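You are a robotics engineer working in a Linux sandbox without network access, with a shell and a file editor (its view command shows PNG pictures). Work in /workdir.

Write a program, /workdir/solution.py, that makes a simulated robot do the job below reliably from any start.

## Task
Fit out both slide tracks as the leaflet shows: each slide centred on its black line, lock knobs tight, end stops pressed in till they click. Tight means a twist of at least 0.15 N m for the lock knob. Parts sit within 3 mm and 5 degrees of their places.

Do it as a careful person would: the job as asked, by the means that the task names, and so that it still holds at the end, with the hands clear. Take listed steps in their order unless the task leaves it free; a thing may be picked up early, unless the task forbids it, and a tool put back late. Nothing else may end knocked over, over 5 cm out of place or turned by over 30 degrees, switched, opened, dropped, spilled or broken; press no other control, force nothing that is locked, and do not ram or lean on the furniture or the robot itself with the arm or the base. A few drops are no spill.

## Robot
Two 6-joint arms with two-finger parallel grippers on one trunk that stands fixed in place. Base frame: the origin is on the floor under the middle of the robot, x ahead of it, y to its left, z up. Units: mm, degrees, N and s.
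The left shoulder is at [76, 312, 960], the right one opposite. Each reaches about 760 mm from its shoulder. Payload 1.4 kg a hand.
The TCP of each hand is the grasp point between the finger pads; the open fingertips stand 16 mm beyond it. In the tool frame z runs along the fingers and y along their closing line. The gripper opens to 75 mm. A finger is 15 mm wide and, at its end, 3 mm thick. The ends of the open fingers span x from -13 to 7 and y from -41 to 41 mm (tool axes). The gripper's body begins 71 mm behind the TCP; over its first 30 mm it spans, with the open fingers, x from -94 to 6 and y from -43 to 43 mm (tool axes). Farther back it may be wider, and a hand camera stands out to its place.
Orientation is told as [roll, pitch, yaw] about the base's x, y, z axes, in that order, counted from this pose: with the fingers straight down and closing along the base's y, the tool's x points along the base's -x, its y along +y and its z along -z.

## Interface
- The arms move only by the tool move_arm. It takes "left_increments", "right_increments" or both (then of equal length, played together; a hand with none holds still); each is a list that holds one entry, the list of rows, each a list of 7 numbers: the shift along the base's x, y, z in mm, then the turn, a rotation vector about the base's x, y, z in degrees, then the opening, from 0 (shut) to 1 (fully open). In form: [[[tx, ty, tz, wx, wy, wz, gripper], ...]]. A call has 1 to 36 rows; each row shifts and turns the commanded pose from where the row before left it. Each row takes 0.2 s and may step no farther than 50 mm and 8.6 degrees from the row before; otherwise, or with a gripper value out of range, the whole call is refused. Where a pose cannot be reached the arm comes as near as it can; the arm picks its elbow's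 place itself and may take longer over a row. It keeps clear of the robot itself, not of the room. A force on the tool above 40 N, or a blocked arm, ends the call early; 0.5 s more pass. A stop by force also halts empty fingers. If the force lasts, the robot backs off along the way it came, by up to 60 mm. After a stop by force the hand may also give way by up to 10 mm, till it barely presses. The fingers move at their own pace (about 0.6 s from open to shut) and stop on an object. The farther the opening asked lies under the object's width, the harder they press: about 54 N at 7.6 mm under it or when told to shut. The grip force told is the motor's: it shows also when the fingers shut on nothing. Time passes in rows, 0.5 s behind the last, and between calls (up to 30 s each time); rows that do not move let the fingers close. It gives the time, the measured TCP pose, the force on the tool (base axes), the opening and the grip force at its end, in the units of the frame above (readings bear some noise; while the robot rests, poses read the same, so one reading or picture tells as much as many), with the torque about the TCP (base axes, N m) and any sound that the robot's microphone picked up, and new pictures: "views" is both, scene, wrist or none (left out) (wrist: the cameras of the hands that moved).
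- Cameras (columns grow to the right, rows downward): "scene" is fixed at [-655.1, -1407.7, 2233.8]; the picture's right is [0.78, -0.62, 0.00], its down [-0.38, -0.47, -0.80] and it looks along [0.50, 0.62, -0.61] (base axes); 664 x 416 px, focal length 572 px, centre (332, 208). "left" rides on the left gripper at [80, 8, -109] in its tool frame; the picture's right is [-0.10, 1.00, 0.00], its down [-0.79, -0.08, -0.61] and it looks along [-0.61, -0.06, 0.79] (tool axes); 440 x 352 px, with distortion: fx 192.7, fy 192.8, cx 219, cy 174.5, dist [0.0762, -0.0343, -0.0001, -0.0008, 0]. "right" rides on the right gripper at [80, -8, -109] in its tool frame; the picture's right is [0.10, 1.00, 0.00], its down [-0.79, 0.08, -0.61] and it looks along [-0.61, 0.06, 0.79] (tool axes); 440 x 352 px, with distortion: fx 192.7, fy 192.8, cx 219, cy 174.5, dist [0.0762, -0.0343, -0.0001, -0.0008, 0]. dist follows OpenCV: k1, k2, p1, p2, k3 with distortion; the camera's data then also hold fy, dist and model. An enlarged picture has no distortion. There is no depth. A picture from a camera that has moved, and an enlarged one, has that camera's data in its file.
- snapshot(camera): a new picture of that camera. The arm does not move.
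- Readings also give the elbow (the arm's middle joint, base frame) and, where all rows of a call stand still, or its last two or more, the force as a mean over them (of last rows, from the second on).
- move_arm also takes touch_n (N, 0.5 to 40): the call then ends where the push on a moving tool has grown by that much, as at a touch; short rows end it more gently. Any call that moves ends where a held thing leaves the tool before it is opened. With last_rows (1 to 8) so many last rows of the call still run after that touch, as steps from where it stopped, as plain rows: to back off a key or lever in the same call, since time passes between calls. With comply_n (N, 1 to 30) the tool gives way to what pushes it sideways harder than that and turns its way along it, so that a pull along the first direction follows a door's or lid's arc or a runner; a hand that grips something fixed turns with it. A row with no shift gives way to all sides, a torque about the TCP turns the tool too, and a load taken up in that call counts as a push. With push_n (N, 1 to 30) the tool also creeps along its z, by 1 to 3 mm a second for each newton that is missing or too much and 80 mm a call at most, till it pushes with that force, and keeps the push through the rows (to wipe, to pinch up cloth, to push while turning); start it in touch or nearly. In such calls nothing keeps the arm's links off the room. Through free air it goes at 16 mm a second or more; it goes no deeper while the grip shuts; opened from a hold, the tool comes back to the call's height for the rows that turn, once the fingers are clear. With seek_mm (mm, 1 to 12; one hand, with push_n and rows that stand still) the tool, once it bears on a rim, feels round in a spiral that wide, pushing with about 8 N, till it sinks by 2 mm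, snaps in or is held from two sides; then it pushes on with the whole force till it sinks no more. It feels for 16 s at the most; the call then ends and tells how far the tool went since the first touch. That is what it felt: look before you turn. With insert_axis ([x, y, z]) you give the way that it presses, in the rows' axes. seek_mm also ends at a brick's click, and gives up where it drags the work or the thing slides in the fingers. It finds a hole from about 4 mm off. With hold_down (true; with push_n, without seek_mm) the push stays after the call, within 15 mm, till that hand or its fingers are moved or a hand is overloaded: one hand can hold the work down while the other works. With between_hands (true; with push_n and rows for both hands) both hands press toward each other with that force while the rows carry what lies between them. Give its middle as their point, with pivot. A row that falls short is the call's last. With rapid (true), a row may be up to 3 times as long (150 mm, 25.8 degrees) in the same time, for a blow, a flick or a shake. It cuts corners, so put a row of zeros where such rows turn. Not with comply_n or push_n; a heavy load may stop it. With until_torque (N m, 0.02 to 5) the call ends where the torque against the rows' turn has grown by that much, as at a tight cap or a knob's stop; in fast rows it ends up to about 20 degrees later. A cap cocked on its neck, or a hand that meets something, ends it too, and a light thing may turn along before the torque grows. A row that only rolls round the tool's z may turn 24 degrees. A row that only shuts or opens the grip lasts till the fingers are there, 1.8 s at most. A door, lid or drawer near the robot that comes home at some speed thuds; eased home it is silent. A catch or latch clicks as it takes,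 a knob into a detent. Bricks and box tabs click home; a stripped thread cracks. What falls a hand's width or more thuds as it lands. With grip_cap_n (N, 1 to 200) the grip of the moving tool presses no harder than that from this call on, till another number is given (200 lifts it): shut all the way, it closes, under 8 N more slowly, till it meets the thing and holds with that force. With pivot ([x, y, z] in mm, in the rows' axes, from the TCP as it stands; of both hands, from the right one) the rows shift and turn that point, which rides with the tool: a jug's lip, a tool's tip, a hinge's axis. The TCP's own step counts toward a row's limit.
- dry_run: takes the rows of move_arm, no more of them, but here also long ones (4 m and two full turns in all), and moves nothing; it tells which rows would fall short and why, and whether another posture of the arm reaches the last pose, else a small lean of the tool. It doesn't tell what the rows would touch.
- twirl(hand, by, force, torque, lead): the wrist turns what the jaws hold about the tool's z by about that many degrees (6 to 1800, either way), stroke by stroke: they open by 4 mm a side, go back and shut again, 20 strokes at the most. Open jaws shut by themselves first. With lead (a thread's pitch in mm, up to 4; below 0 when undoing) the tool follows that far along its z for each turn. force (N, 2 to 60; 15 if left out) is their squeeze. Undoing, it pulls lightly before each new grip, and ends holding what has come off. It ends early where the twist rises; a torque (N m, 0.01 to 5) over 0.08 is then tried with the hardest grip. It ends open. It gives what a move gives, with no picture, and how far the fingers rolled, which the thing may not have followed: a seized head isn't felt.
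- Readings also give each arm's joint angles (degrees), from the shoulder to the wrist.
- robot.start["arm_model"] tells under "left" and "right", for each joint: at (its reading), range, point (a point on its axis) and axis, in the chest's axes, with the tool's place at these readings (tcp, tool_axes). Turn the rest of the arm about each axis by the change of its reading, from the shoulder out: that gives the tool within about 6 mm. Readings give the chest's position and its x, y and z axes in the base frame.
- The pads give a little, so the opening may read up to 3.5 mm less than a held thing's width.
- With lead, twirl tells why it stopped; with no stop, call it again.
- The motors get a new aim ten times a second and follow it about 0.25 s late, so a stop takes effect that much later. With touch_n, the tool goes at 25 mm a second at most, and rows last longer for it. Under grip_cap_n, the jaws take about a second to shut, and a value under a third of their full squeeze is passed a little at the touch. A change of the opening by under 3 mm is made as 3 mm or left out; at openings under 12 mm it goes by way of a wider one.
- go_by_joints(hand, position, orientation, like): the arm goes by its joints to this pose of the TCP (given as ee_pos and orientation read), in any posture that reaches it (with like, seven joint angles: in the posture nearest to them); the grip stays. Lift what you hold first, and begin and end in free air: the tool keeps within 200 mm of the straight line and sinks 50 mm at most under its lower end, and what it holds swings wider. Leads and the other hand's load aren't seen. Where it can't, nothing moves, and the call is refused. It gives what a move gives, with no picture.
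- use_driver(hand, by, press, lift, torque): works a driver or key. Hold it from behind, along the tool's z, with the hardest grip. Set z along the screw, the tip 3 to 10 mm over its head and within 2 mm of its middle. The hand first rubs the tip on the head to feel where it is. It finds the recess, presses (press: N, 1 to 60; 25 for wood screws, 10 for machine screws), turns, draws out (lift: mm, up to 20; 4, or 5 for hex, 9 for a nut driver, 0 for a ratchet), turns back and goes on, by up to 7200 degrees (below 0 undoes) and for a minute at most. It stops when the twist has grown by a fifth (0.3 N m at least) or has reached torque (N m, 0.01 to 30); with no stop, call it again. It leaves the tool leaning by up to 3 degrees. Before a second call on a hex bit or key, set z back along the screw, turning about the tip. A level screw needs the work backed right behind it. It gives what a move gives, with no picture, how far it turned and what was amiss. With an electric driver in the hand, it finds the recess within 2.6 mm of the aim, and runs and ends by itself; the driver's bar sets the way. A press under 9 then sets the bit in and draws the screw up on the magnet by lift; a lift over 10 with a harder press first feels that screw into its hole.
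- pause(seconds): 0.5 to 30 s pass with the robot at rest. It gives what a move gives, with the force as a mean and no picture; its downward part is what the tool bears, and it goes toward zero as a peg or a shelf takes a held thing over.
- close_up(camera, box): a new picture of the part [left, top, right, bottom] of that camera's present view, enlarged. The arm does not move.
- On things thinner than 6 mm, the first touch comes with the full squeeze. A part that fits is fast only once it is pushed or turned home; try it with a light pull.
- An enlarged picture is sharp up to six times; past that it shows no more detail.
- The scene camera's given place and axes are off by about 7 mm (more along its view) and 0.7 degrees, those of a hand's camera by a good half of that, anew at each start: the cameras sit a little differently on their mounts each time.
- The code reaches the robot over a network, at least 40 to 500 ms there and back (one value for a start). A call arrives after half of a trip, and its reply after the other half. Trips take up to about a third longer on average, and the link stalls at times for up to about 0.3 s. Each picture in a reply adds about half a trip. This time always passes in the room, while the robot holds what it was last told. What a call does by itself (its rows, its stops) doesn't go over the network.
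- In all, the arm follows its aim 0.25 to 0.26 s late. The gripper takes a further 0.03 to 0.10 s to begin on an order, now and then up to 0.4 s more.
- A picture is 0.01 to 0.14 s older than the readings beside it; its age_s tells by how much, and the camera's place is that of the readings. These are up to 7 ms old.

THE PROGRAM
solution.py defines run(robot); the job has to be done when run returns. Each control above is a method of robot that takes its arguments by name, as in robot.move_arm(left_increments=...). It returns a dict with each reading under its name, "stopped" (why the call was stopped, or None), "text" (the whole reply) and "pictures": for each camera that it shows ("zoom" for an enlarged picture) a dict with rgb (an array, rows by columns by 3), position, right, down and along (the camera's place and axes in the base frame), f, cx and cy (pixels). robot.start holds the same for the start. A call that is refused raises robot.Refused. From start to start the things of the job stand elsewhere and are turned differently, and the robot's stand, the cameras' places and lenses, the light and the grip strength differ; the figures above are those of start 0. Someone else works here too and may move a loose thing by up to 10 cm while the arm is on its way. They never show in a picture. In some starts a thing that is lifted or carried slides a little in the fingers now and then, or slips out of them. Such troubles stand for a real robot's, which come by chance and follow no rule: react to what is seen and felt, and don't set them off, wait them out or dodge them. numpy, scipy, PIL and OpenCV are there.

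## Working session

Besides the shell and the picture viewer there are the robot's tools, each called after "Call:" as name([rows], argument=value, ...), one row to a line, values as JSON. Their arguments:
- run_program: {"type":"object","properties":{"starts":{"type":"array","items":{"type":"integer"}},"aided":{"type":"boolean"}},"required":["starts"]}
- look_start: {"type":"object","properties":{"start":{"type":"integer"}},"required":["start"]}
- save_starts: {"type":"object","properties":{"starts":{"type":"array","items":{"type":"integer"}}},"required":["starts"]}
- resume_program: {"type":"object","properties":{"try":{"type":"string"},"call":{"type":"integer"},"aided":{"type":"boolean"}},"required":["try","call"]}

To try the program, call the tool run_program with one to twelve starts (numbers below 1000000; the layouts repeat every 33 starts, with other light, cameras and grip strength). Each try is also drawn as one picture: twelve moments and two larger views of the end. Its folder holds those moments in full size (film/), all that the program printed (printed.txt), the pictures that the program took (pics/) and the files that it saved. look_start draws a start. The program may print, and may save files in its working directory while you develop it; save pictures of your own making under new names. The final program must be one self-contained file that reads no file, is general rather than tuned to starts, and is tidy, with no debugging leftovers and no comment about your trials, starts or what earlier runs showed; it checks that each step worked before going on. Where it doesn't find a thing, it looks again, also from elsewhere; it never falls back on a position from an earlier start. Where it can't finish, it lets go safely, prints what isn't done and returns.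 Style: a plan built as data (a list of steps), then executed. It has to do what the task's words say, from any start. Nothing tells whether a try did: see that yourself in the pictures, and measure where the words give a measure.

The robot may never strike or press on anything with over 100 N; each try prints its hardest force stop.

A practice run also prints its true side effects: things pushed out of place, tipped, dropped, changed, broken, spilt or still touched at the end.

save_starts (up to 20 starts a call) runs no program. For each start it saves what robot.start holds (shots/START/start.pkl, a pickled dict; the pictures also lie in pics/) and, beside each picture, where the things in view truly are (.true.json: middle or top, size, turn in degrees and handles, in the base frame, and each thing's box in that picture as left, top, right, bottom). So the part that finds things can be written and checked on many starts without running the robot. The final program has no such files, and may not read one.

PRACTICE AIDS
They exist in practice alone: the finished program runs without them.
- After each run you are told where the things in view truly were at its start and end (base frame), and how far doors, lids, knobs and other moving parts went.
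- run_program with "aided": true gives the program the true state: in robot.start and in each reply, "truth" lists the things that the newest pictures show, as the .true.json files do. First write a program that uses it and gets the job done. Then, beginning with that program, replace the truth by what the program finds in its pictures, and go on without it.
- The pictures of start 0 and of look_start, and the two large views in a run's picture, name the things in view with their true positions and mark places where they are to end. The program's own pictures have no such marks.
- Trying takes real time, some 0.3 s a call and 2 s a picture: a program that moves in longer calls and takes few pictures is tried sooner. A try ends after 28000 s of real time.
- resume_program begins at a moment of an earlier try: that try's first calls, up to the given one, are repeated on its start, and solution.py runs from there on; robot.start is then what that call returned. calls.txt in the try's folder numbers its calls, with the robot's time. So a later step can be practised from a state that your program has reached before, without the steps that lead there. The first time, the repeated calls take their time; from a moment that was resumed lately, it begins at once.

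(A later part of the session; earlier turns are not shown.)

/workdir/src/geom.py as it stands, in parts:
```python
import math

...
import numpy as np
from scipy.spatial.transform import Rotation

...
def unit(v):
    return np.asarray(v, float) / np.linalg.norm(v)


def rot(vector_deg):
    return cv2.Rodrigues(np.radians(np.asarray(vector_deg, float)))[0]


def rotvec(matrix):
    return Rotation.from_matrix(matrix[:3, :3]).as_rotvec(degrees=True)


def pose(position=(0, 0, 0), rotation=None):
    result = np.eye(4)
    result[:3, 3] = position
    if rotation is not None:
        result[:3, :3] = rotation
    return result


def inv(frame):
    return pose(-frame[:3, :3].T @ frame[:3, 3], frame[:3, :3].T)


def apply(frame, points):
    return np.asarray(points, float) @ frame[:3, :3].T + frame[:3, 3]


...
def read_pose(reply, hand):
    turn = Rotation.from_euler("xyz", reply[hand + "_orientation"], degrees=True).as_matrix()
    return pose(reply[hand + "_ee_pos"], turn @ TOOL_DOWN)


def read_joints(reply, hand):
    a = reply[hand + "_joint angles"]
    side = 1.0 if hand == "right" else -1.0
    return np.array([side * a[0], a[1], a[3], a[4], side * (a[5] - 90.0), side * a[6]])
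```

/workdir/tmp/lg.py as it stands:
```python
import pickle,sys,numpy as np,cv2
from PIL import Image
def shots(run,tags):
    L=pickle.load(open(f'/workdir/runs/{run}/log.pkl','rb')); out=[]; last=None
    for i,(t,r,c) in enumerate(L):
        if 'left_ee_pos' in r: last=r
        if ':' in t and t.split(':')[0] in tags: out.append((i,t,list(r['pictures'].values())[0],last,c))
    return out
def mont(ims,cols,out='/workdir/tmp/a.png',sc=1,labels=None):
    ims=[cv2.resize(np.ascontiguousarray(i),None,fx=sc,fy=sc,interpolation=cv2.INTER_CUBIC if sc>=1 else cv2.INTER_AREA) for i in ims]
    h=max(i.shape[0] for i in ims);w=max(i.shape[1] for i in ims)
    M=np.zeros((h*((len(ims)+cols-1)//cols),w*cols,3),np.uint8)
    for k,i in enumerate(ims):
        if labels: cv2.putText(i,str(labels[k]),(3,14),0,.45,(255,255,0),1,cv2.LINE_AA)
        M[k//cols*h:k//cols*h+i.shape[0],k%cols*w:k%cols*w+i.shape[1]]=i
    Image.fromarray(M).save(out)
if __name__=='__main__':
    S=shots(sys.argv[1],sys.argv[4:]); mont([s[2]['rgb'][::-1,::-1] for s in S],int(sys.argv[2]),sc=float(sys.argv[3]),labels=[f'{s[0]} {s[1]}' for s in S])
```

View /workdir/tmp/a.png

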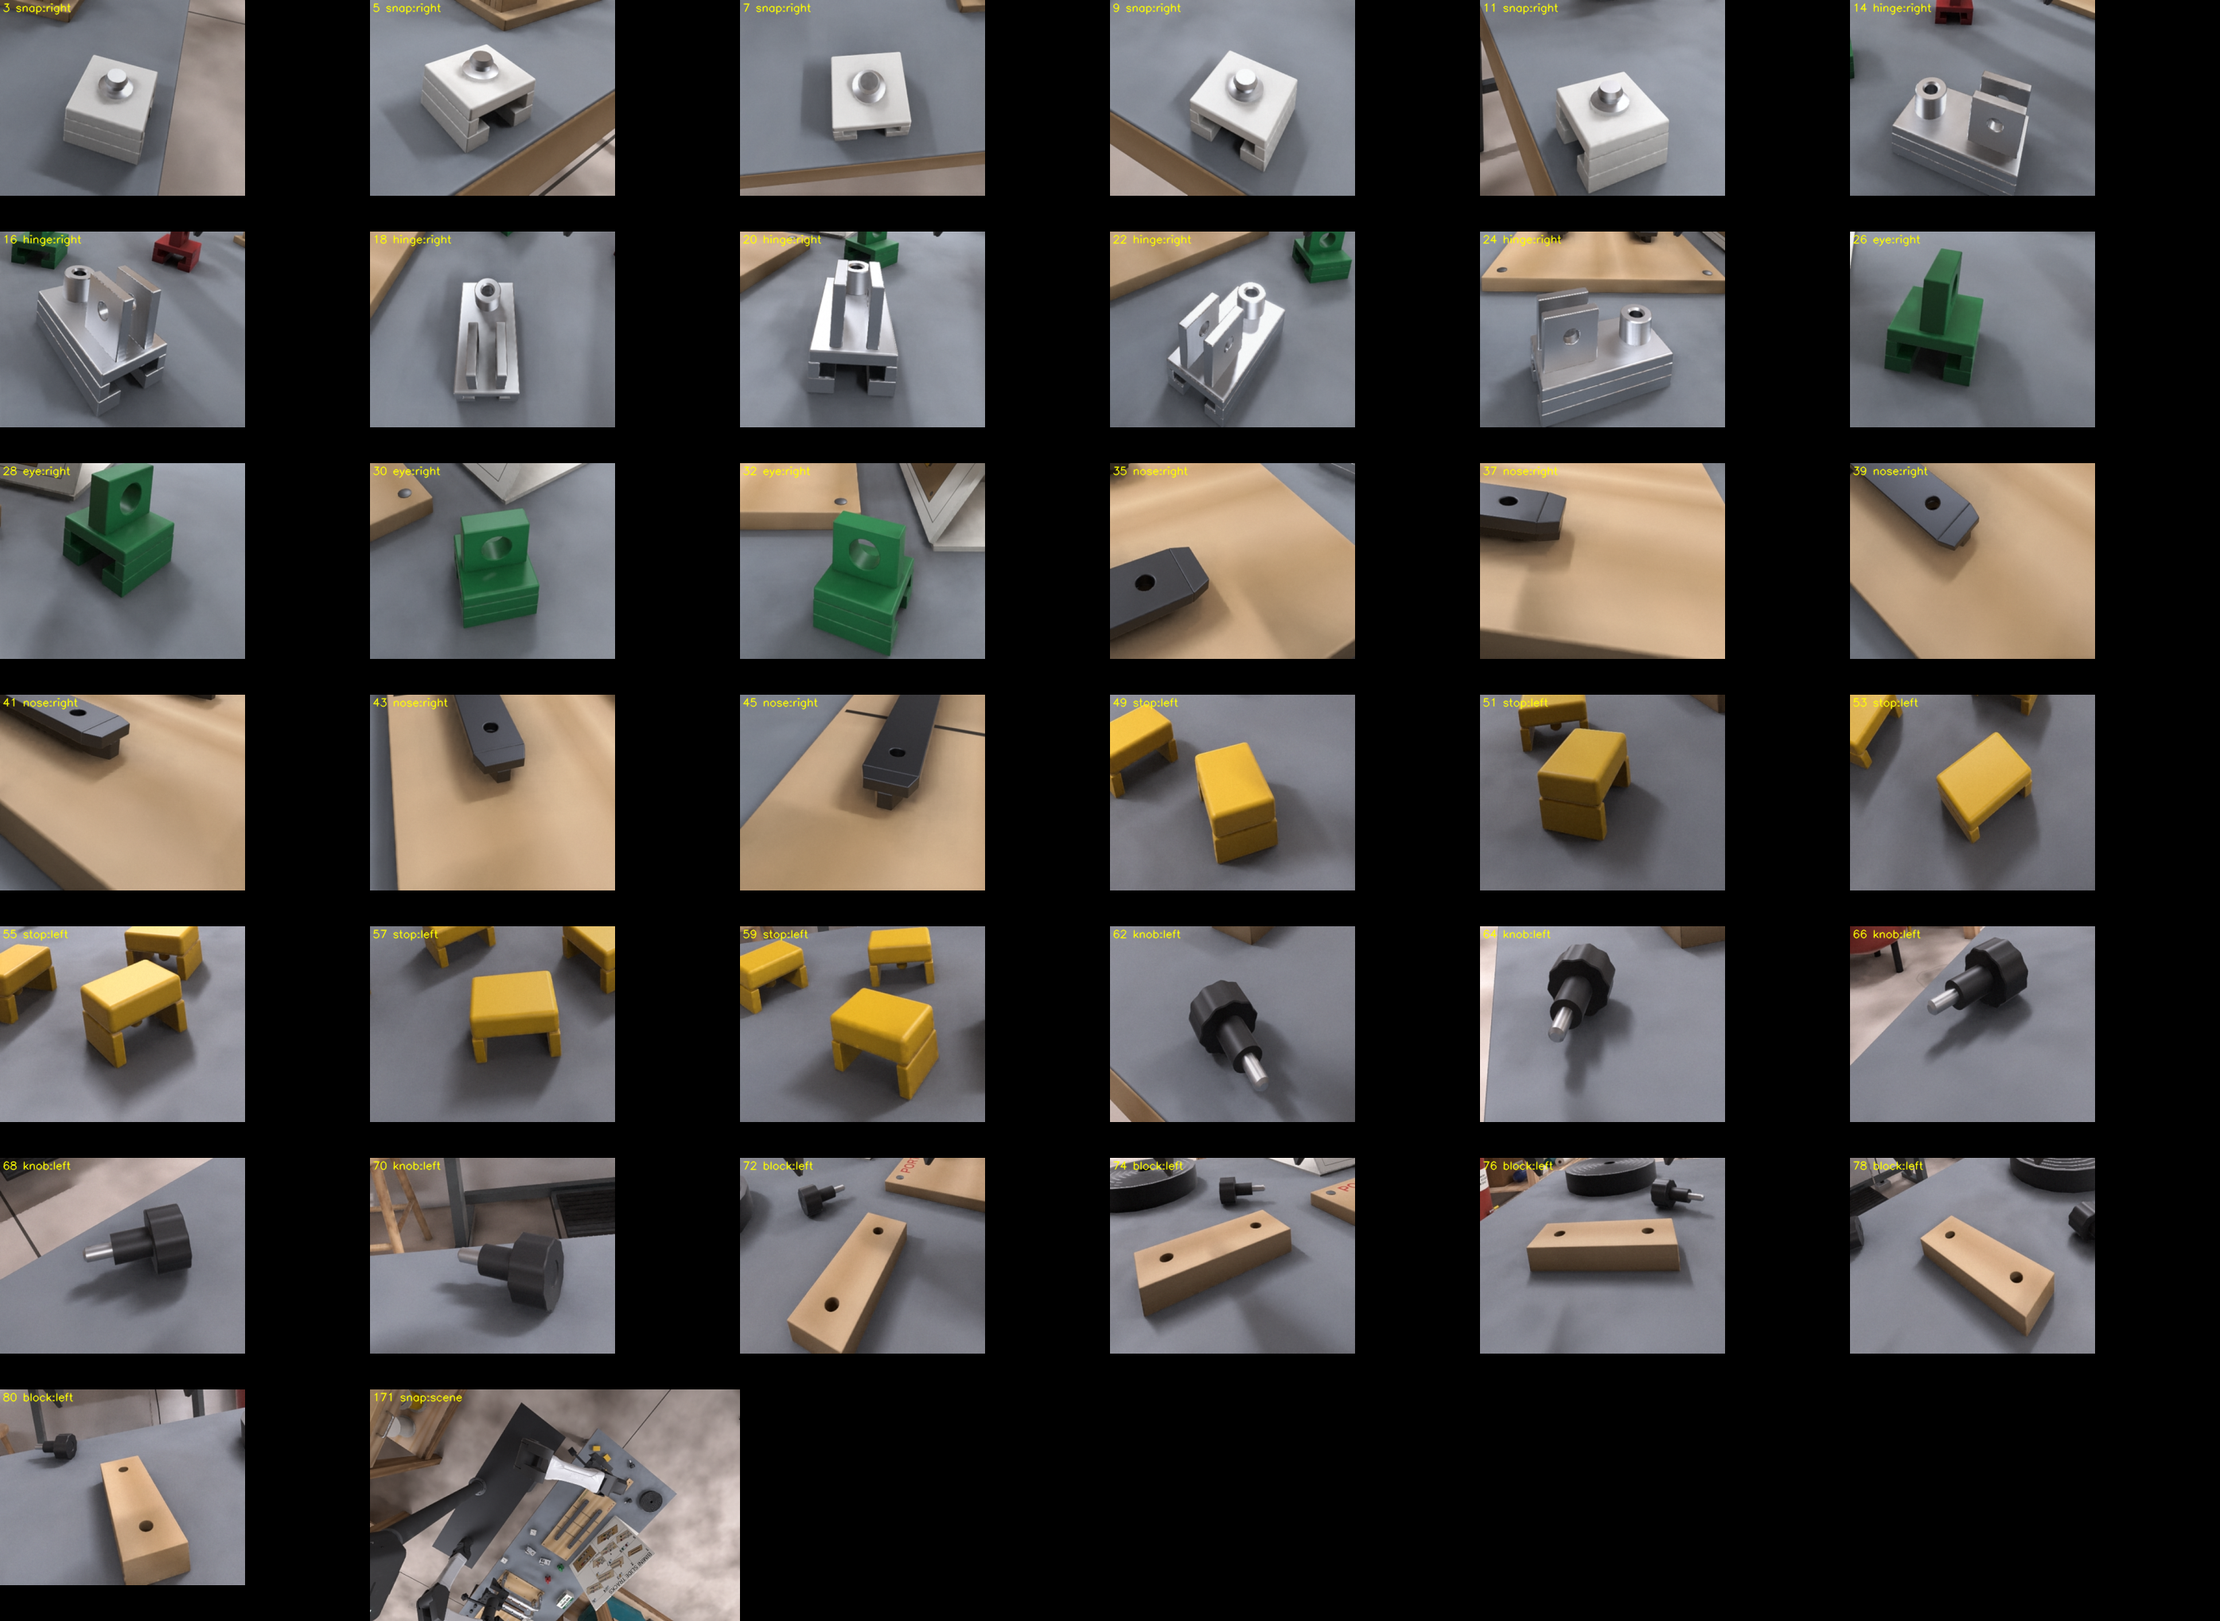

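```bash
cd /workdir; cat > src/vision.py <<'E'


# ---------------------------------------------------------------- shapes and their edges

class Solid:
    """A convex body: its bounding planes and its edges (start, end, two face normals, rounding, outline side)."""

    def __init__(self, corners, edges, rounding=0.0):
        self.corners = np.asarray(corners, float)
        self.planes = np.unique(ConvexHull(self.corners).equations.round(5), axis=0)
        self.edges = edges
        self.rounding = rounding


def prism(outline, z0, z1, rounding=0.0):
    """An upright prism over a counter-clockwise outline."""
    low = np.array([[x, y, z0] for x, y in outline], float)
    high = low + Z * (z1 - z0)
    out = [unit(np.cross(low[(i + 1) % len(low)] - low[i], Z)) for i in range(len(low))]
    edges = []
    for i in range(len(low)):
        j = (i + 1) % len(low)
        edges += [(low[i], low[j], out[i], -Z, rounding, 0), (high[i], high[j], out[i], Z, rounding, 0),
                  (low[j], high[j], out[i], out[j], rounding, 0)]
    return Solid(np.vstack([low, high]), edges, rounding)


def box(x0, x1, y0, y1, z0, z1, rounding=0.0):
    (x0, x1), (y0, y1) = sorted((x0, x1)), sorted((y0, y1))
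    return prism([(x0, y0), (x1, y0), (x1, y1), (x0, y1)], z0, z1, rounding)


def ring(centre, radius, a=X, b=Y, count=16):
    angles = np.linspace(0, 2 * np.pi, count, endpoint=False)[:, None]
    return np.asarray(centre, float) + radius / math.cos(math.pi / count) * (np.cos(angles) * a + np.sin(angles) * b)


def drawn(loop, normal):
    """The edges of a closed line on a flat face."""
    loop = np.asarray(loop, float)
    return [(a, b, normal, normal, 0.0, 0) for a, b in zip(loop, np.roll(loop, -1, axis=0))]


def cylinder(x, y, radius, z0, z1):
    low, high = np.array([x, y, z0], float), np.array([x, y, z1], float)
    count = 16 if radius < 6 else 28
    edges = drawn(ring(low, radius, count=count), -Z) + drawn(ring(high, radius, count=count), Z)
    edges += [(low, high, X, X, radius, side) for side in (1, -1)]
    return Solid(np.vstack([ring(low, 0.98 * radius), ring(high, 0.98 * radius)]), edges)


class Shape:
    """A union of solids, with points strung along the edges that a camera can see."""

    def __init__(self, solids, lines=(), spacing=1.5):
        self.solids = solids
        self.corners = np.vstack([solid.corners for solid in solids])
        self.middle = (self.corners.min(0) + self.corners.max(0)) / 2
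        self.planes = np.vstack([solid.planes for solid in solids])
        self.first_plane = np.cumsum([0] + [len(solid.planes) for solid in solids[:-1]])
        self.slack = np.concatenate([np.full(len(s.planes), 0.15 + 0.4 * s.rounding) for s in solids])
        self.edges = [edge for solid in solids for edge in solid.edges] + list(lines)
        start, end, first, second, rounding, side = (np.array(column, float) for column in zip(*self.edges))
        counts = np.maximum(1, np.linalg.norm(end - start, axis=1) // spacing).astype(int)
        edge = np.repeat(np.arange(len(counts)), counts)
        share = np.concatenate([(np.arange(count) + 0.5) / count for count in counts])
        points = start[edge] + share[:, None] * (end - start)[edge]
        across, outward = 0.4 * (first - second)[edge], 0.4 * (first + second)[edge]
        sharp = np.linalg.norm(across, axis=1) > 0.01
        seam = sharp & (self.contains(points + across) | self.contains(points - across)) & ~self.contains(points + outward)
        self.edge, self.share, self.points = edge[~seam], share[~seam], points[~seam]
        self.tangents = ((end - start) / np.linalg.norm(end - start, axis=1)[:, None])[self.edge]
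        self.first, self.second = first[self.edge], second[self.edge]
        self.rounding, self.side = rounding[self.edge], side[self.edge]

    def gap(self, points):
        """How far each point lies outside (a lower bound; negative inside)."""
        height = points @ self.planes[:, :3].T + self.planes[:, 3]
        return np.maximum.reduceat(height, self.first_plane, axis=1).min(1)

    def contains(self, points):
        return self.gap(points) < 0

    def hides(self, points, eye):
        """Which points the shape covers as seen from the eye (all in the shape's axes)."""
        here = points @ self.planes[:, :3].T + self.planes[:, 3] + self.slack
        rise = self.planes[:, :3] @ eye + self.planes[:, 3] + self.slack - here
        crossing = -here / np.where(np.abs(rise) < 1e-9, 1e-9, rise)
        enter = np.maximum.reduceat(np.where(rise < 0, crossing, 0.0), self.first_plane, axis=1)
        leave = np.minimum.reduceat(np.where(rise >= 0, crossing, 1.0), self.first_plane, axis=1)
        return (np.maximum(enter, 0) < np.minimum(leave, 1)).any(1)

    def seen_from(self, eye):
        """The visible edge points, moved onto the rounded outline, and their indices."""
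        ray = self.points - eye
        outward = self.first + self.second
        aside = np.cross(self.tangents, ray)
        aside /= np.linalg.norm(aside, axis=1)[:, None] + 1e-9
        round_side = self.side != 0
        aside *= np.where(round_side, self.side, np.sign((aside * outward).sum(1)))[:, None]
        on_outline = round_side | ((self.first * ray).sum(1) * (self.second * ray).sum(1) < 0)
        bulge = np.where(on_outline[:, None], aside, outward / math.sqrt(2)) - outward * ~round_side[:, None]
        points = self.points + self.rounding[:, None] * bulge
        index = np.flatnonzero(~self.hides(points, eye))
        return points[index], index


# ---------------------------------------------------------------- pictures and fitting shapes to them

class View:
    """An undistorted picture. Covers are (shape, pose in the camera) pairs that stand in front of things."""

    BINS = 8

    def __init__(self, picture, covers=()):
        self.rgb = np.ascontiguousarray(picture["rgb"], np.uint8)
        self.f = float(picture["f"])
        self.centre = np.array([picture["cx"], picture["cy"]], float) - 0.5
        self.size = np.array(self.rgb.shape[1::-1])
        self.covers = list(covers)
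        smooth = cv2.GaussianBlur(np.sqrt(self.rgb.astype(np.float32) + 12) * 22, (0, 0), 0.8)
        self.gx = cv2.Scharr(smooth, cv2.CV_32F, 1, 0) / 32
        self.gy = cv2.Scharr(smooth, cv2.CV_32F, 0, 1) / 32
        self.grain = max(0.5, float(np.percentile(np.sqrt((self.gx ** 2 + self.gy ** 2).sum(2)), 40)))
        self.responses = {}

    def project(self, points):
        return points[..., :2] / np.maximum(points[..., 2:], 1.0) * self.f + self.centre

    def ray(self, pixel):
        return np.append((np.asarray(pixel) - self.centre) / self.f, 1.0)

    def shows(self, points, covers=()):
        """Which points (camera axes) are in the picture and not covered."""
        pixels = self.project(points)
        shown = (points[:, 2] > 15) & (pixels > 2).all(1) & (pixels < self.size - 3).all(1)
        for shape, frame in self.covers + list(covers):
            back = inv(frame)
            shown[shown] = ~shape.hides(apply(back, points[shown]), back[:3, 3])
        return shown

    def outline(self, shape, frame, covers=()):
        """Visible edge points of a shape at this pose in the camera: own axes, pixels, picture normals, indices."""
        points, index = shape.seen_from(inv(frame)[:3, 3])
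        placed = apply(frame, points)
        pixels = self.project(placed)
        along = self.project(placed + 0.1 * shape.tangents[index] @ frame[:3, :3].T) - pixels
        length = np.linalg.norm(along, axis=1)
        keep = self.shows(placed, covers) & (length * placed[:, 2] > 0.025 * self.f)
        normals = along[keep, ::-1] * [1, -1] / length[keep, None]
        return points[keep], pixels[keep], normals, index[keep]

    def edges_near(self, pixels, normals, reach):
        """Offsets along each normal at which the picture has an edge of that direction, and their clearness."""
        steps = np.arange(-reach - 1, reach + 2, dtype=np.float32)
        grid = (pixels[:, None] + steps[None, :, None] * normals[:, None]).astype(np.float32)
        gx, gy = (cv2.remap(g, grid, None, cv2.INTER_CUBIC) for g in (self.gx, self.gy))
        nx, ny = normals[:, None, None, 0], normals[:, None, None, 1]
        across = np.linalg.norm(gx * nx + gy * ny, axis=2)
        along = np.linalg.norm(gx * ny - gy * nx, axis=2)[:, 1:-1]
        before, here, after = across[:, :-2], across[:, 1:-1], across[:, 2:]
        peak = (here > before) & (here >= after) & (here > 2.2 * along)
        offsets = steps[1:-1] + 0.5 * (after - before) / np.maximum(2 * here - before - after, 1e-6) * peak
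        return offsets, peak * np.clip((here / self.grain - 2) / 4, 0, 1)

    def response(self, shrink):
        """For each edge direction, a shrunken map of how near a clear edge of that direction is."""
        if shrink not in self.responses:
            maps = []
            for angle in np.arange(self.BINS) * np.pi / self.BINS:
                across = np.linalg.norm(self.gx * math.cos(angle) + self.gy * math.sin(angle), axis=2)
                along = np.linalg.norm(self.gy * math.cos(angle) - self.gx * math.sin(angle), axis=2)
                clear = np.clip(((across - 1.7 * along) / self.grain - 1.5) / 5, 0, 1).astype(np.float32)
                clear = cv2.dilate(clear, np.ones((shrink | 1, shrink | 1), np.uint8))
                maps.append(cv2.GaussianBlur(clear, (0, 0), 0.6 * shrink)[::shrink, ::shrink])
            maps = np.array(maps)
            self.responses[shrink] = maps - 0.6 * maps.mean(0)
        return self.responses[shrink]

    def best_shift(self, shape, frame, reach, shrink=2, covers=()):
        """The pose, swung about the camera by up to reach pixels, whose outline meets most edges; and its score."""
        _, pixels, normals, _ = self.outline(shape, frame, covers)
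        if len(pixels) < 12:
            return frame, 0.0
        stride = 1 + len(pixels) // 220
        pixels, normals = pixels[::stride], normals[::stride]
        maps, reach = self.response(shrink), int(reach / shrink) + 1
        rows, columns = maps.shape[1:]
        bins = np.round(np.arctan2(normals[:, 1], normals[:, 0]) * self.BINS / np.pi).astype(int) % self.BINS
        total = np.zeros((2 * reach + 1, 2 * reach + 1), np.float32)
        for (u, v), k in zip((np.round(pixels / shrink).astype(int) - reach).tolist(), bins.tolist()):
            u0, v0, u1, v1 = max(u, 0), max(v, 0), min(u + 2 * reach + 1, columns), min(v + 2 * reach + 1, rows)
            total[v0 - v:v1 - v, u0 - u:u1 - u] += maps[k, v0:v1, u0:u1]
        shift = (np.array(np.unravel_index(total.argmax(), total.shape))[::-1] - reach) * shrink
        middle = pixels.mean(0)
        swing = turn_between(self.ray(middle), self.ray(middle + shift))
        return pose(rotation=swing) @ frame, float(total.max()) / len(pixels)


def turn_between(a, b):
    """The shortest rotation that takes direction a to direction b."""
    axis = np.cross(unit(a), unit(b))
    sine = np.linalg.norm(axis)
    return np.eye(3) if sine < 1e-9 else rot(axis / sine * math.degrees(math.atan2(sine, unit(a) @ unit(b))))


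def nudged(frame, step):
    """The frame shifted (mm) and turned (degrees) in its own axes."""
    return frame @ pose(step[:3], rot(step[3:]))


def offset(frame, other):
    """The step that takes frame to other."""
    change = inv(frame) @ other
    return np.concatenate([change[:3, 3], rotvec(change)])


@dataclass
class Fit:
    frame: np.ndarray
    score: float = 0.0
    count: int = 0
    information: np.ndarray = None


LOOSE = np.diag([1 / 15.0] * 3 + [1 / 10.0] * 3) ** 2


def fit_shape(views, shape, frame, reaches=(8, 4, 2), prior=LOOSE, anchor=None, covers=()):
    """Refines a shape's pose in the camera so that its edges lie on those of the pictures (all from one place).

    The prior is the information (mm, degrees, the shape's axes) that holds the pose to the anchor. The score is
    the share of the outline that found an edge.
    """
    anchor = frame if anchor is None else anchor
    result = Fit(frame, information=np.zeros((6, 6)))
    for reach in reaches:
        found = []
        for view in views:
            points, pixels, normals, _ = view.outline(shape, frame, covers)
            if len(points):
                offsets, clearness = view.edges_near(pixels, normals, reach)
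                targets = offsets + ((pixels - view.centre) * normals).sum(1)[:, None]
                found.append((points, normals * view.f, targets, clearness))
        if sum(len(item[0]) for item in found) < 12:
            return Fit(frame, information=np.zeros((6, 6)))
        points, normals, targets, clearness = (np.concatenate(column) for column in zip(*found))
        rows = np.arange(len(points))
        for width in np.geomspace(0.8 * reach, max(0.7, 0.25 * reach), 5):
            placed = apply(frame, points)
            reading = (placed[:, :2] * normals).sum(1) / placed[:, 2]
            misses = targets - reading[:, None]
            weights = clearness / (1 + (misses / width) ** 2) ** 2
            pick = weights.argmax(1)
            miss, weight = misses[rows, pick], weights[rows, pick]
            slope = (np.column_stack([normals, -reading]) / placed[:, 2:]) @ frame[:3, :3]
            jacobian = np.hstack([slope, np.cross(points, slope) * math.pi / 180])
            information = (jacobian.T * weight) @ jacobian / (3 * width) ** 2
            pull = (jacobian.T * weight) @ miss / (3 * width) ** 2 + prior @ offset(frame, anchor)
            frame = nudged(frame, np.linalg.solve(information + prior, pull))
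        score = np.minimum(2 * clearness[rows, pick], 1) * (np.abs(miss) < 1.5)
        result = Fit(frame, float(score.mean()), len(points), information)
    return result
E
sed -i 's/^import math$/import math\nfrom dataclasses import dataclass/; s/^from scipy.spatial.transform import Rotation/from scipy.spatial import ConvexHull\nfrom scipy.spatial.transform import Rotation/' src/geom.py
cat > tmp/lib.py <<'E'
import pickle,sys,time
for f in('geom','vision'): exec(open(f'/workdir/src/{f}.py').read())
sys.path.insert(0,'/workdir/tmp')
from lg import *
np.set_printoptions(precision=2,suppress=True,linewidth=200)
def campose(p):
    u,_,v=np.linalg.svd(np.array([p['right'],p['down'],p['along']]).T); return pose(p['position'],u@v)
def draw(view,items,sc=1):
    im=cv2.resize(view.rgb,None,fx=sc,fy=sc,interpolation=cv2.INTER_CUBIC)
    for k,(sh,fr) in enumerate(items):
        for p in view.outline(sh,fr)[1]:
            cv2.circle(im,tuple(int(round(x*16)) for x in (p+.5)*sc-.5),12,[(255,0,255),(0,255,255),(255,0,0),(0,255,0)][k%4],-1,cv2.LINE_AA,4)
    return im
def bundle(make,par,fixed,views,frames,iters=(6,4,3,2,2),prior=LOOSE,show=True):
    """joint fit of shape parameters and per-view poses"""
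    free=[k for k in par if k not in fixed]
    for reach in iters:
        sh=make(**par); E0=np.array([[e[0],e[1]] for e in sh.edges]); R0=np.array([e[4] for e in sh.edges])
        pert=[]
        for k in free:
            s2=make(**{**par,k:par[k]+.01}); E=np.array([[e[0],e[1]] for e in s2.edges])
            import copy; s3=copy.copy(sh); s3.points=E[sh.edge,0]+sh.share[:,None]*(E[sh.edge,1]-E[sh.edge,0]); s3.rounding=np.array([e[4] for e in s2.edges])[sh.edge]
            s3.hides=lambda p,e:np.zeros(len(p),bool); pert.append(s3)
        A=np.eye(len(free))*.3;b=np.zeros(len(free)); sc=[];rm=[]
        for i,v in enumerate(views):
            f=fit_shape([v],sh,frames[i],(reach,),prior); frames[i]=fr=f.frame; sc.append(f.score)
            P,px,n,idx=v.outline(sh,fr)
            if len(P)<12: continue
            o,c=v.edges_near(px,n,reach); w=c/(1+(o/max(.8,.5*reach))**2)**2; k=w.argmax(1); r=np.arange(len(P)); m=o[r,k]; w=w[r,k]
            pl=apply(fr,P); nn=n*v.f; rd=(pl[:,:2]*nn).sum(1)/pl[:,2]; sl=(np.column_stack([nn,-rd])/pl[:,2:])@fr[:3,:3]
            J=np.hstack([sl,np.cross(P,sl)*np.pi/180]); eye=inv(fr)[:3,3]
            K=np.array([((s.seen_from(eye)[0][idx]-P)*sl).sum(1)/.01 for s in pert]).T
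            Hi=np.linalg.inv((J.T*w)@J+prior); KJ=(K.T*w)@J
            A+=(K.T*w)@K-KJ@Hi@KJ.T; b+=(K.T*w)@m-KJ@Hi@((J.T*w)@m); rm.append(np.sqrt((w*m*m).sum()/w.sum()))
        d=np.linalg.solve(A,b)
        for k,x in zip(free,d): par[k]+=x
    sd=dict(zip(free,np.sqrt(np.diag(np.linalg.inv(A)))))
    if show: print('scores',np.array(sc),'rms',np.mean(rm)); print({k:f'{v:.2f}'+(f'±{sd[k]:.2f}' if k in sd else '') for k,v in par.items()})
    return make(**par)
E
cat > tmp/fitboard.py <<'E'
exec(open('/workdir/tmp/lib.py').read())
def board(x0=-96,x1=96,y0=-230,y1=235,th=10,tx=50,hw=12,zt=14,zb=9,web=4,yl=142,yt=152,nw=8,hy=130,hr=3.5,l1=-72,l2=5,l3=82,lw=2,lx=92,wy=152,sx=85,sy0=-218,sy1=225,sr=4,nzt=14,nzb=9,spacing=4):
    S=[box(x0,x1,y0,y1,-th,0)];L=[]
    for x in(-tx,tx):
        S+=[box(x-hw,x+hw,-yl,yl,zb,zt),box(x-web,x+web,-wy,wy,0,zb)]
        S+=[prism([(x+s*hw,s*yl),(x+s*nw,s*yt),(x-s*nw,s*yt),(x-s*hw,s*yl)],nzb,nzt) for s in(1,-1)]
        for y in(-hy,hy): L+=drawn(ring((x,y,zt),hr),Z)
    for y in(l1,l2,l3): L+=drawn([(-lx,y-lw,0),(lx,y-lw,0),(lx,y+lw,0),(-lx,y+lw,0)],Z)
    for x in(-sx,sx):
        for y in(sy0,sy1): L+=drawn(ring((x,y,0),sr,count=8),Z)
    return Shape(S,L,spacing)
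if __name__=='__main__':
    import inspect
    par={k:float(v.default) for k,v in inspect.signature(board).parameters.items()}
    S=shots('005_start2',['board','nose']); V=[View(s[2]) for s in S]
    B=pose([520,100,750]); sh=board(); print(len(sh.points))
    fr=[];t=time.time()
    for s,v in zip(S,V):
        f,sc=v.best_shift(sh,inv(campose(s[2]))@B,v.f*.12,3); f=fit_shape([v],sh,f,(8,5,3)); fr.append(f.frame)
    print(time.time()-t)
    sh=bundle(board,par,['tx','spacing'],V,fr,iters=(8,8,6,6,4,4,3,3,2,2,2))
    pickle.dump((par,fr),open('tmp/board.pkl','wb'))
    mont([draw(v,[(sh,f)],1.4) for v,f in list(zip(V,fr))[:12]],3)
E
python3 tmp/fitboard.py
```

```text
2322
3.8927998542785645
scores [0.3  0.21 0.33 0.19 0.39 0.4  0.61 0.71 0.6  0.68 0.61 0.73 0.64 0.59 0.6  0.67 0.78 0.7  0.59 0.66 0.67 0.62 0.69 0.71 0.43 0.73 0.72 0.69 0.64 0.75 0.69 0.71 0.58 0.76 0.77 0.7  0.69 0.68 0.61
 0.71 0.64 0.72 0.64 0.73 0.64 0.76 0.7  0.67 0.64 0.78] rms 0.30509031121219576
{'x0': '-99.40±0.04', 'x1': '98.59±0.07', 'y0': '-239.76±0.14', 'y1': '239.14±0.16', 'th': '12.18±0.07', 'tx': '50.00', 'hw': '12.26±0.01', 'zt': '11.85±0.05', 'zb': '11.82±0.05', 'web': '6.87±0.05', 'yl': '156.09±0.10', 'yt': '156.24±0.36', 'nw': '6.30±1.83', 'hy': '133.55±0.09', 'hr': '3.13±0.04', 'l1': '-78.32±0.07', 'l2': '-0.04±0.06', 'l3': '78.23±0.07', 'lw': '2.25±0.02', 'lx': '99.41±0.11', 'wy': '156.45±0.11', 'sx': '86.76±0.18', 'sy0': '-227.98±0.26', 'sy1': '235.44±0.41', 'sr': '4.33±0.16', 'nzt': '10.98±0.26', 'nzb': '10.99±0.26', 'spacing': '4.00'}
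```

View /workdir/tmp/a.png

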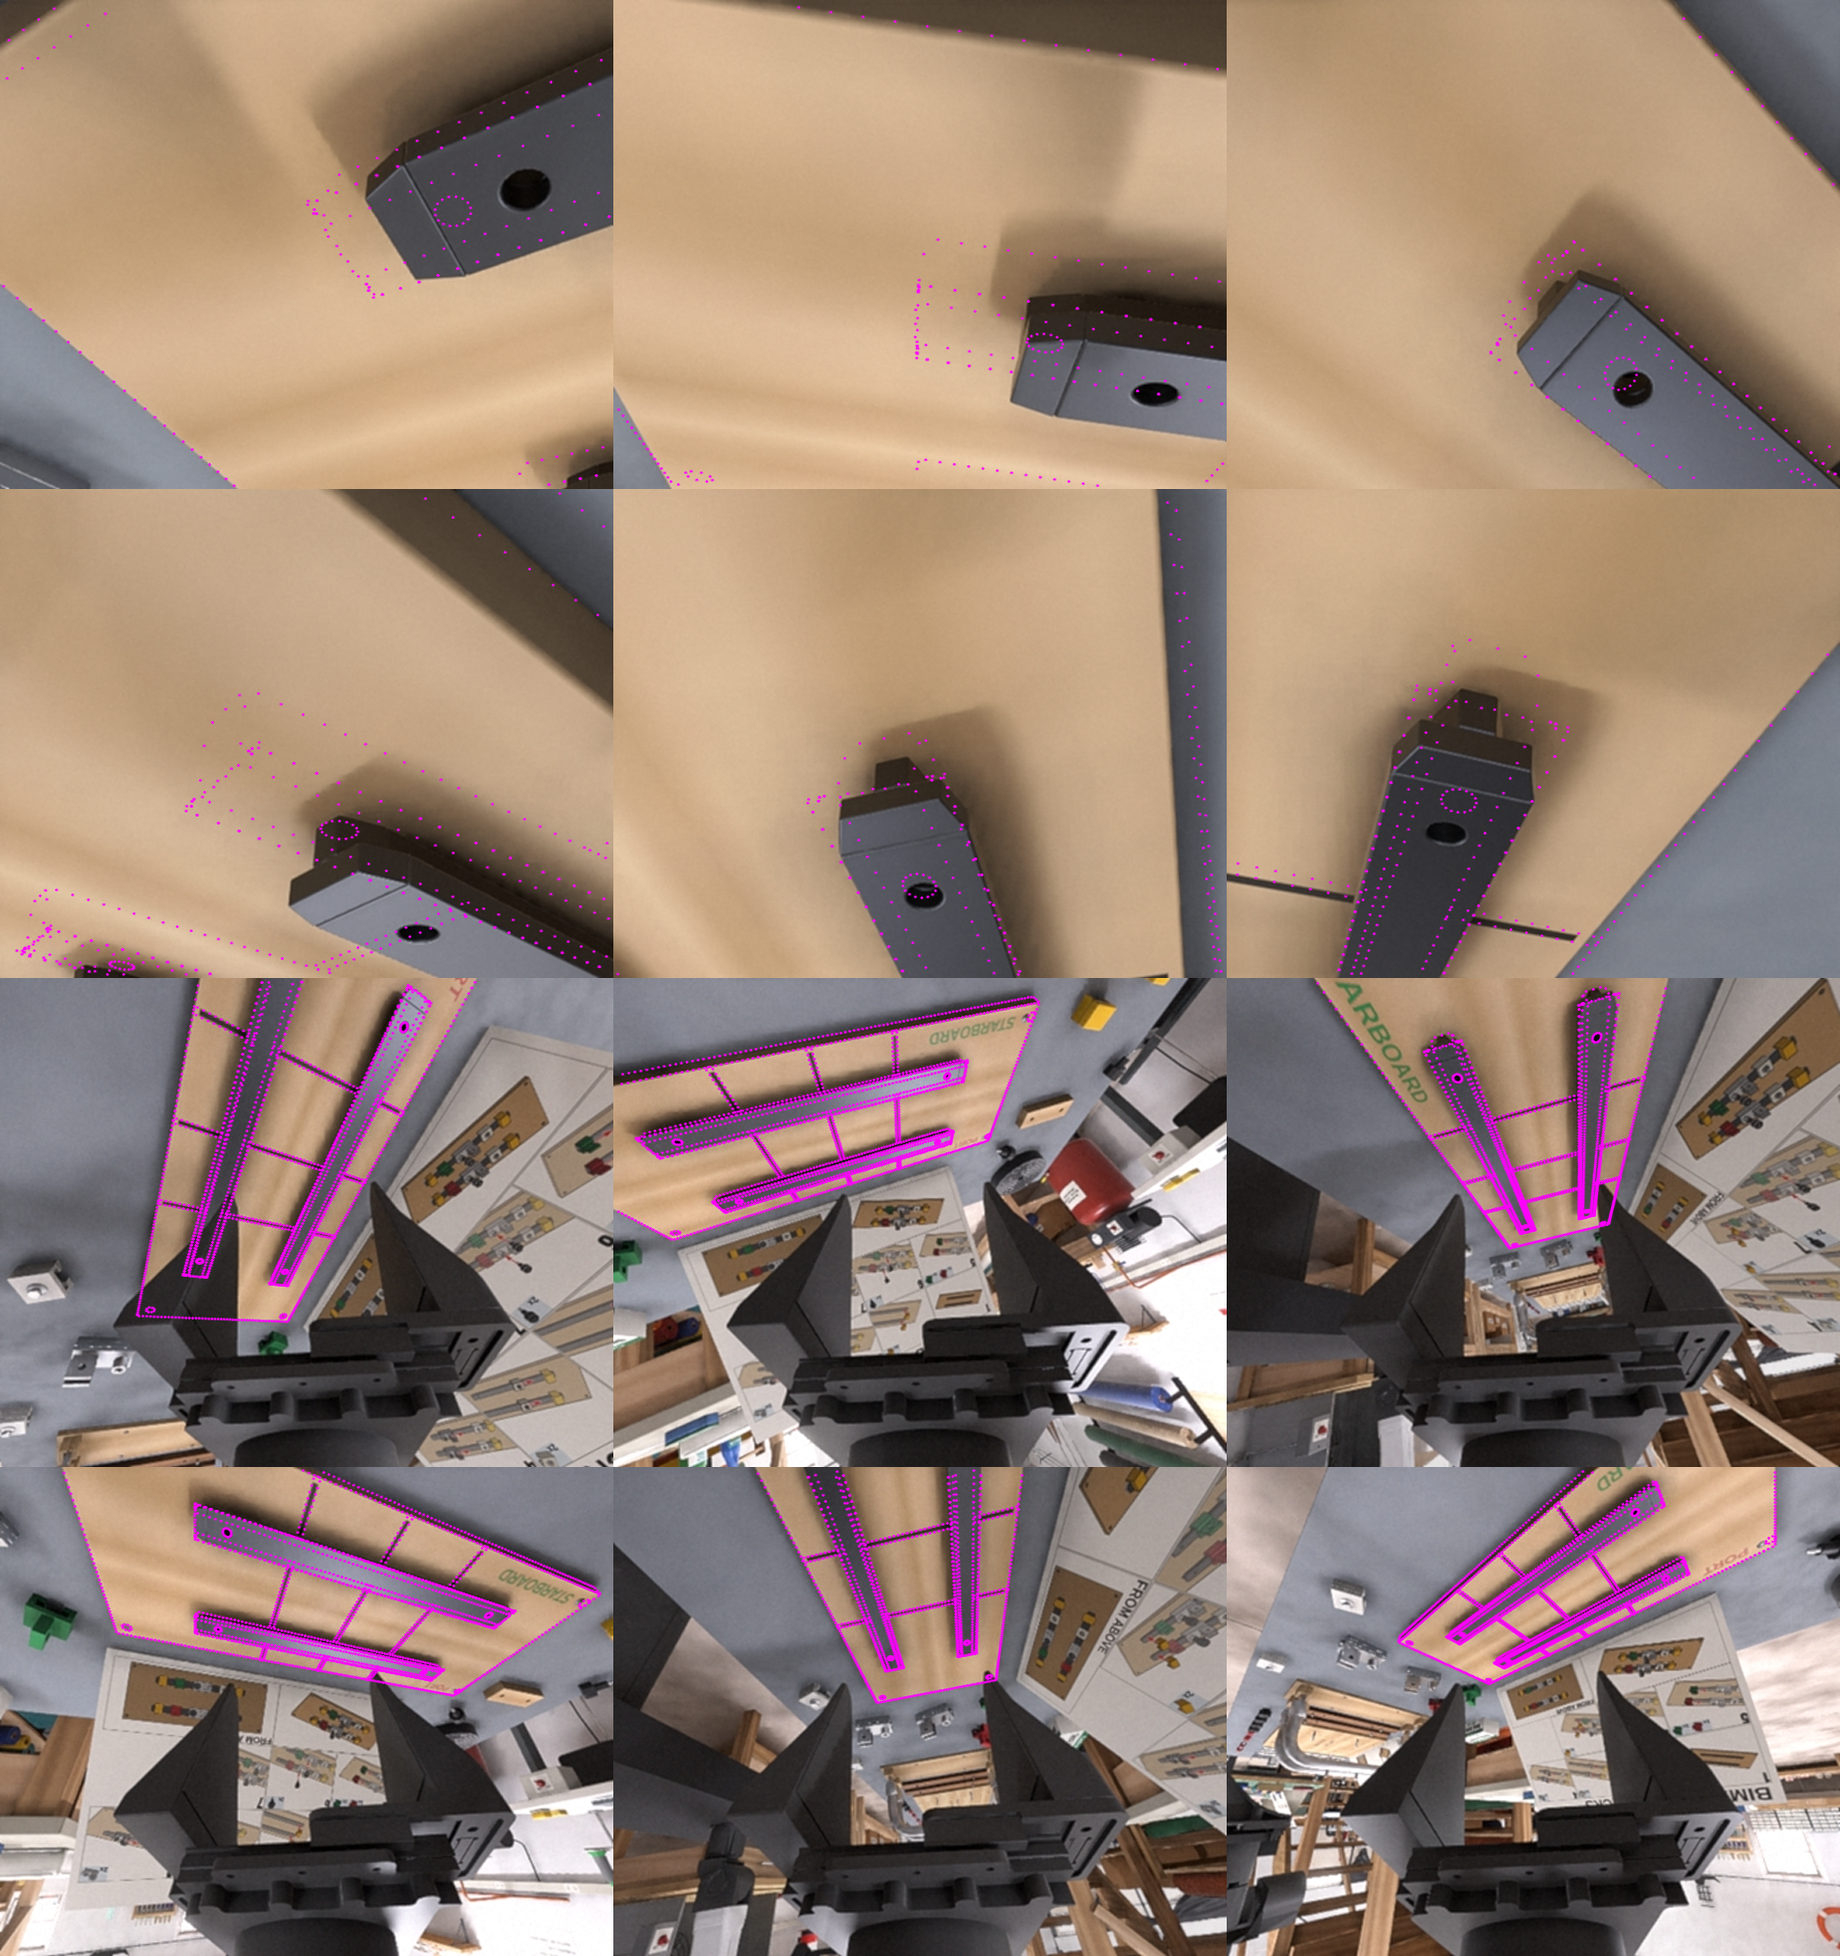

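```bash
cd /workdir; sed -i 's/^def board(.*/def board(x0=-95,x1=95,y0=-230,y1=230,th=12,tx=48,hw=12,zt=12,zb=7,web=4,yl=142,yt=150,nw=8,hy=128,hr=3.3,l1=-75,l2=0,l3=75,lw=2,lx=92,wy=150,sx=85,sy0=-220,sy1=220,sr=4,nzt=12,nzb=7,spacing=4):/' tmp/fitboard.py
cat > tmp/fb2.py <<'E'
__name__='x'
exec(open('/workdir/tmp/fitboard.py').read())
import inspect
par={k:float(v.default) for k,v in inspect.signature(board).parameters.items()}
S=shots('005_start2',['board'])
def finger(s,gap):
    y=gap/2
    return Solid([[x,s*(y+t),z] for x,t,z in [(6,0,17),(6,4,17),(-13,0,17),(-13,4,17),(7,0,-71),(7,35,-71),(-94,0,-71),(-94,35,-71)]],[(X,Y,Z,Z,0,0)])
G=Shape([finger(1,75),finger(-1,75),box(-94,6,-70,70,-101,-60)])
V=[View(s[2],[(G,inv(campose(s[2]))@read_pose(s[3],s[1].split(':')[1]))]) for s in S]
B=pose([520,100,752]); sh=board(); fr=[]
for s,v in zip(S,V):
    f,sc=v.best_shift(sh,inv(campose(s[2]))@B,v.f*.12,3); f=fit_shape([v],sh,f,(8,8,5,3)); fr.append(f.frame)
sh=bundle(board,par,['tx','spacing','nzt','nzb','wy','web','yl'],V,fr,iters=(4,3,3,2,2,2))
out=[]
for s,v,f in zip(S,V,fr):
    h=s[1].split(':')[1]; F=fit_shape([v],sh,f,(2,2)); W=campose(s[2])@F.frame
    out.append((h,s[3],s[4][h],campose(s[2]),F.frame,F.information,F.score))
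    print(h,W[:3,3],rotvec(W),'%.2f'%F.score,read_joints(s[3],h))
pickle.dump(out,open('tmp/cal2.pkl','wb'))
E
python3 tmp/fb2.py
```

```text
scores [0.51 0.88 0.88 0.81 0.94 0.87 0.83 0.79 0.8  0.87 0.88 0.83 0.56 0.74 0.88 0.89 0.78 0.82 0.52 0.89 0.85 0.86 0.86 0.88 0.85 0.89 0.88 0.89 0.9  0.82 0.88 0.83 0.82 0.87 0.83 0.89 0.89 0.92 0.85
 0.9  0.87 0.83 0.8  0.84] rms 0.2530644098467089
{'x0': '-95.20±0.04', 'x1': '95.33±0.08', 'y0': '-230.61±0.14', 'y1': '230.19±0.16', 'th': '11.62±0.07', 'tx': '48.00', 'hw': '11.80±0.02', 'zt': '11.93±0.05', 'zb': '4.62±0.07', 'web': '4.00', 'yl': '142.00', 'yt': '150.30±0.10', 'nw': '8.92±0.12', 'hy': '128.37±0.08', 'hr': '3.02±0.04', 'l1': '-75.29±0.07', 'l2': '-0.04±0.06', 'l3': '75.21±0.07', 'lw': '2.23±0.02', 'lx': '91.20±0.12', 'wy': '150.00', 'sx': '83.06±0.13', 'sy0': '-218.88±0.19', 'sy1': '218.64±0.24', 'sr': '3.97±0.09', 'nzt': '12.00', 'nzb': '7.00', 'spacing': '4.00'}
left [500.04  90.47 750.85] [-2.8  -1.36  3.55] 0.56 [-30.5  50.2  57.7  65.3 -10.8  27.4]
left [508.64  86.03 746.02] [-4.9   0.82  2.41] 0.88 [-36.7  25.8  85.5  60.8 -29.  -40.5]
left [514.65  93.68 759.15] [-3.32  0.45  2.22] 0.88 [-4.3 30.7 90.2 49.4 29.5 87.3]
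left [506.47  86.59 743.07] [-4.87  1.04  2.22] 0.81 [-35.6  44.   60.6  63.1 -14.9 -60.9]
left [505.16  88.36 751.8 ] [-3.61  1.46  2.17] 0.94 [-22.3  41.2  59.6  67.6  20.   68.1]
left [509.06  83.09 755.58] [-4.3   1.03  1.34] 0.87 [-18.   -2.3 112.2  41.2  12.8  11.5]
left [510.08  89.24 755.13] [-3.85  1.34  1.85] 0.83 [-15.5  32.   80.3  52.6  15.2  34.4]
left [512.8   88.46 755.69] [-3.77  0.52  1.35] 0.79 [-16.2  18.9 107.4  29.3   4.5  38.6]
left [513.95  91.93 760.36] [-3.75  0.58  1.88] 0.80 [-4.7 31.5 89.1 45.6 28.1 53. ]
left [507.89  86.71 755.46] [-3.99  1.38  1.53] 0.87 [-15.   33.   82.6  45.7  27.9  24.3]
left [503.79  78.49 746.56] [-4.78  1.78  0.84] 0.88 [-40.4 -10.3 120.3  40.  -16.7 -28.6]
left [512.55  84.44 756.71] [-4.32  0.71  1.79] 0.83 [-15.2  17.1  90.3  53.8   4.1   3.4]
left [511.22  86.7  746.4 ] [-5.01  0.68  1.81] 0.83 [-34.9  28.7  91.7  44.2 -30.  -48.4]
left [520.84  92.94 769.71] [-3.   -0.6   1.45] 0.74 [ 17.6  -1.4 111.5  52.6  31.7  78.4]
left [510.05  85.65 750.55] [-4.39  1.11  0.9 ] 0.88 [-28.2  16.4 114.5  15.4  -6.6   3.9]
left [511.44  91.77 755.96] [-3.69  0.92  1.87] 0.89 [-13.7  29.8  91.9  43.5  22.8  78. ]
left [514.41  84.25 757.19] [-4.58  0.15  2.06] 0.78 [-16.   20.6  86.3  57.9   6.6 -61.2]
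left [511.17  87.26 759.67] [-4.03  0.76  1.08] 0.83 [ -9.9   9.5 109.4  35.8  23.7  25.8]
left [507.96  86.7  739.12] [-3.96  9.91  2.  ] 0.52 [-25.8  45.9  61.   61.   -1.7 -57.2]
left [512.22  85.04 757.33] [-4.45  0.68  1.09] 0.89 [-16.9   6.  112.2  33.7   6.6  -2.8]
left [503.9   81.98 743.65] [-4.8   1.38  1.97] 0.85 [-38.   20.4  81.8  62.3 -16.2 -59.3]
left [513.28  87.93 753.01] [-4.69  0.75  1.02] 0.86 [-24.5  19.3 108.5  23.3  -4.5 -14.4]
right [521.82 115.85 763.58] [ 1.79 -2.32 -1.7 ] 0.86 [32.6 43.  44.6 74.1 -9.1  3.8]
right [518.24 119.07 769.21] [ 3.31 -2.43 -1.91] 0.88 [54.2 30.  73.3 57.7 22.4 47.6]
right [519.05 115.9  770.29] [ 2.77 -2.39 -1.64] 0.85 [41.7 18.1 99.4 32.2  8.6 18.7]
right [515.74 118.23 762.75] [ 2.54 -2.68 -1.54] 0.89 [44.8 56.  42.1 64.8 16.8 52.4]
right [513.3  117.75 766.8 ] [ 2.85 -1.89 -1.52] 0.88 [46.5 24.3 92.2 31.2  8.8 45.2]
right [514.86 119.97 771.07] [ 3.42 -2.16 -1.6 ] 0.88 [56.2 21.2 91.2 42.3 23.3 39.3]
right [512.3  121.54 766.77] [ 3.67 -1.83 -1.6 ] 0.90 [60.2 32.2 73.6 51.7 27.1 67.9]
right [515.41 119.25 767.73] [ 3.19 -1.95 -1.42] 0.82 [50.1 31.6 69.2 51.9  5.7 -1. ]
right [518.87 114.12 766.28] [ 2.41 -2.42 -1.85] 0.88 [39.2 30.9 82.1 41.3  5.5 17.2]
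right [514.13 116.42 765.55] [ 2.8  -1.98 -1.57] 0.83 [38.8 43.  71.9 34.  -8.2 -0.9]
right [521.12 108.75 761.62] [ 1.2  -2.65 -1.42] 0.82 [ 21.8  38.6  64.8  62.8 -20.4 -44.2]
right [520.26 113.14 767.2 ] [ 1.6  -2.55 -1.72] 0.88 [29.7 23.8 92.9 36.7 -5.4 32.8]
right [515.01 116.31 765.43] [ 2.35 -2.23 -1.09] 0.84 [ 34.2  24.8  93.9  29.5 -10.4 -32.8]
right [518.34 115.54 771.54] [ 2.79 -2.56 -1.77] 0.88 [ 42.2  22.6 104.   23.   17.5  46.9]
right [515.91 114.78 762.73] [ 2.23 -2.07 -1.48] 0.88 [ 35.   48.7  47.   59.9 -21.  -49.4]
right [511.12 117.73 756.91] [ 2.5  -2.26 -1.57] 0.92 [48.3 58.1 41.2 59.7 18.  45.4]
right [518.44 113.97 763.23] [ 1.89 -2.43 -1.25] 0.85 [ 29.6  53.8  39.2  70.7 -19.4 -28. ]
right [512.3  120.68 764.14] [ 4.   -2.05 -1.95] 0.90 [61.6 54.5 37.1 72.3 29.6 60.7]
right [517.35 119.01 764.56] [ 2.54 -2.5  -1.41] 0.87 [42.2 49.7 44.9 67.6  7.1 32.5]
right [519.   110.59 763.93] [ 1.52 -2.31 -1.47] 0.83 [ 23.7  31.7  83.   40.5 -27.1 -24.6]
right [520.11 109.23 767.5 ] [ 1.81 -2.48 -1.49] 0.80 [ 23.8  18.6 107.1  23.7 -22.8 -58.9]
right [514.58 119.21 772.3 ] [ 3.59 -1.54 -1.89] 0.85 [ 58.4   5.7 106.4  35.9  21.4  55.2]
```

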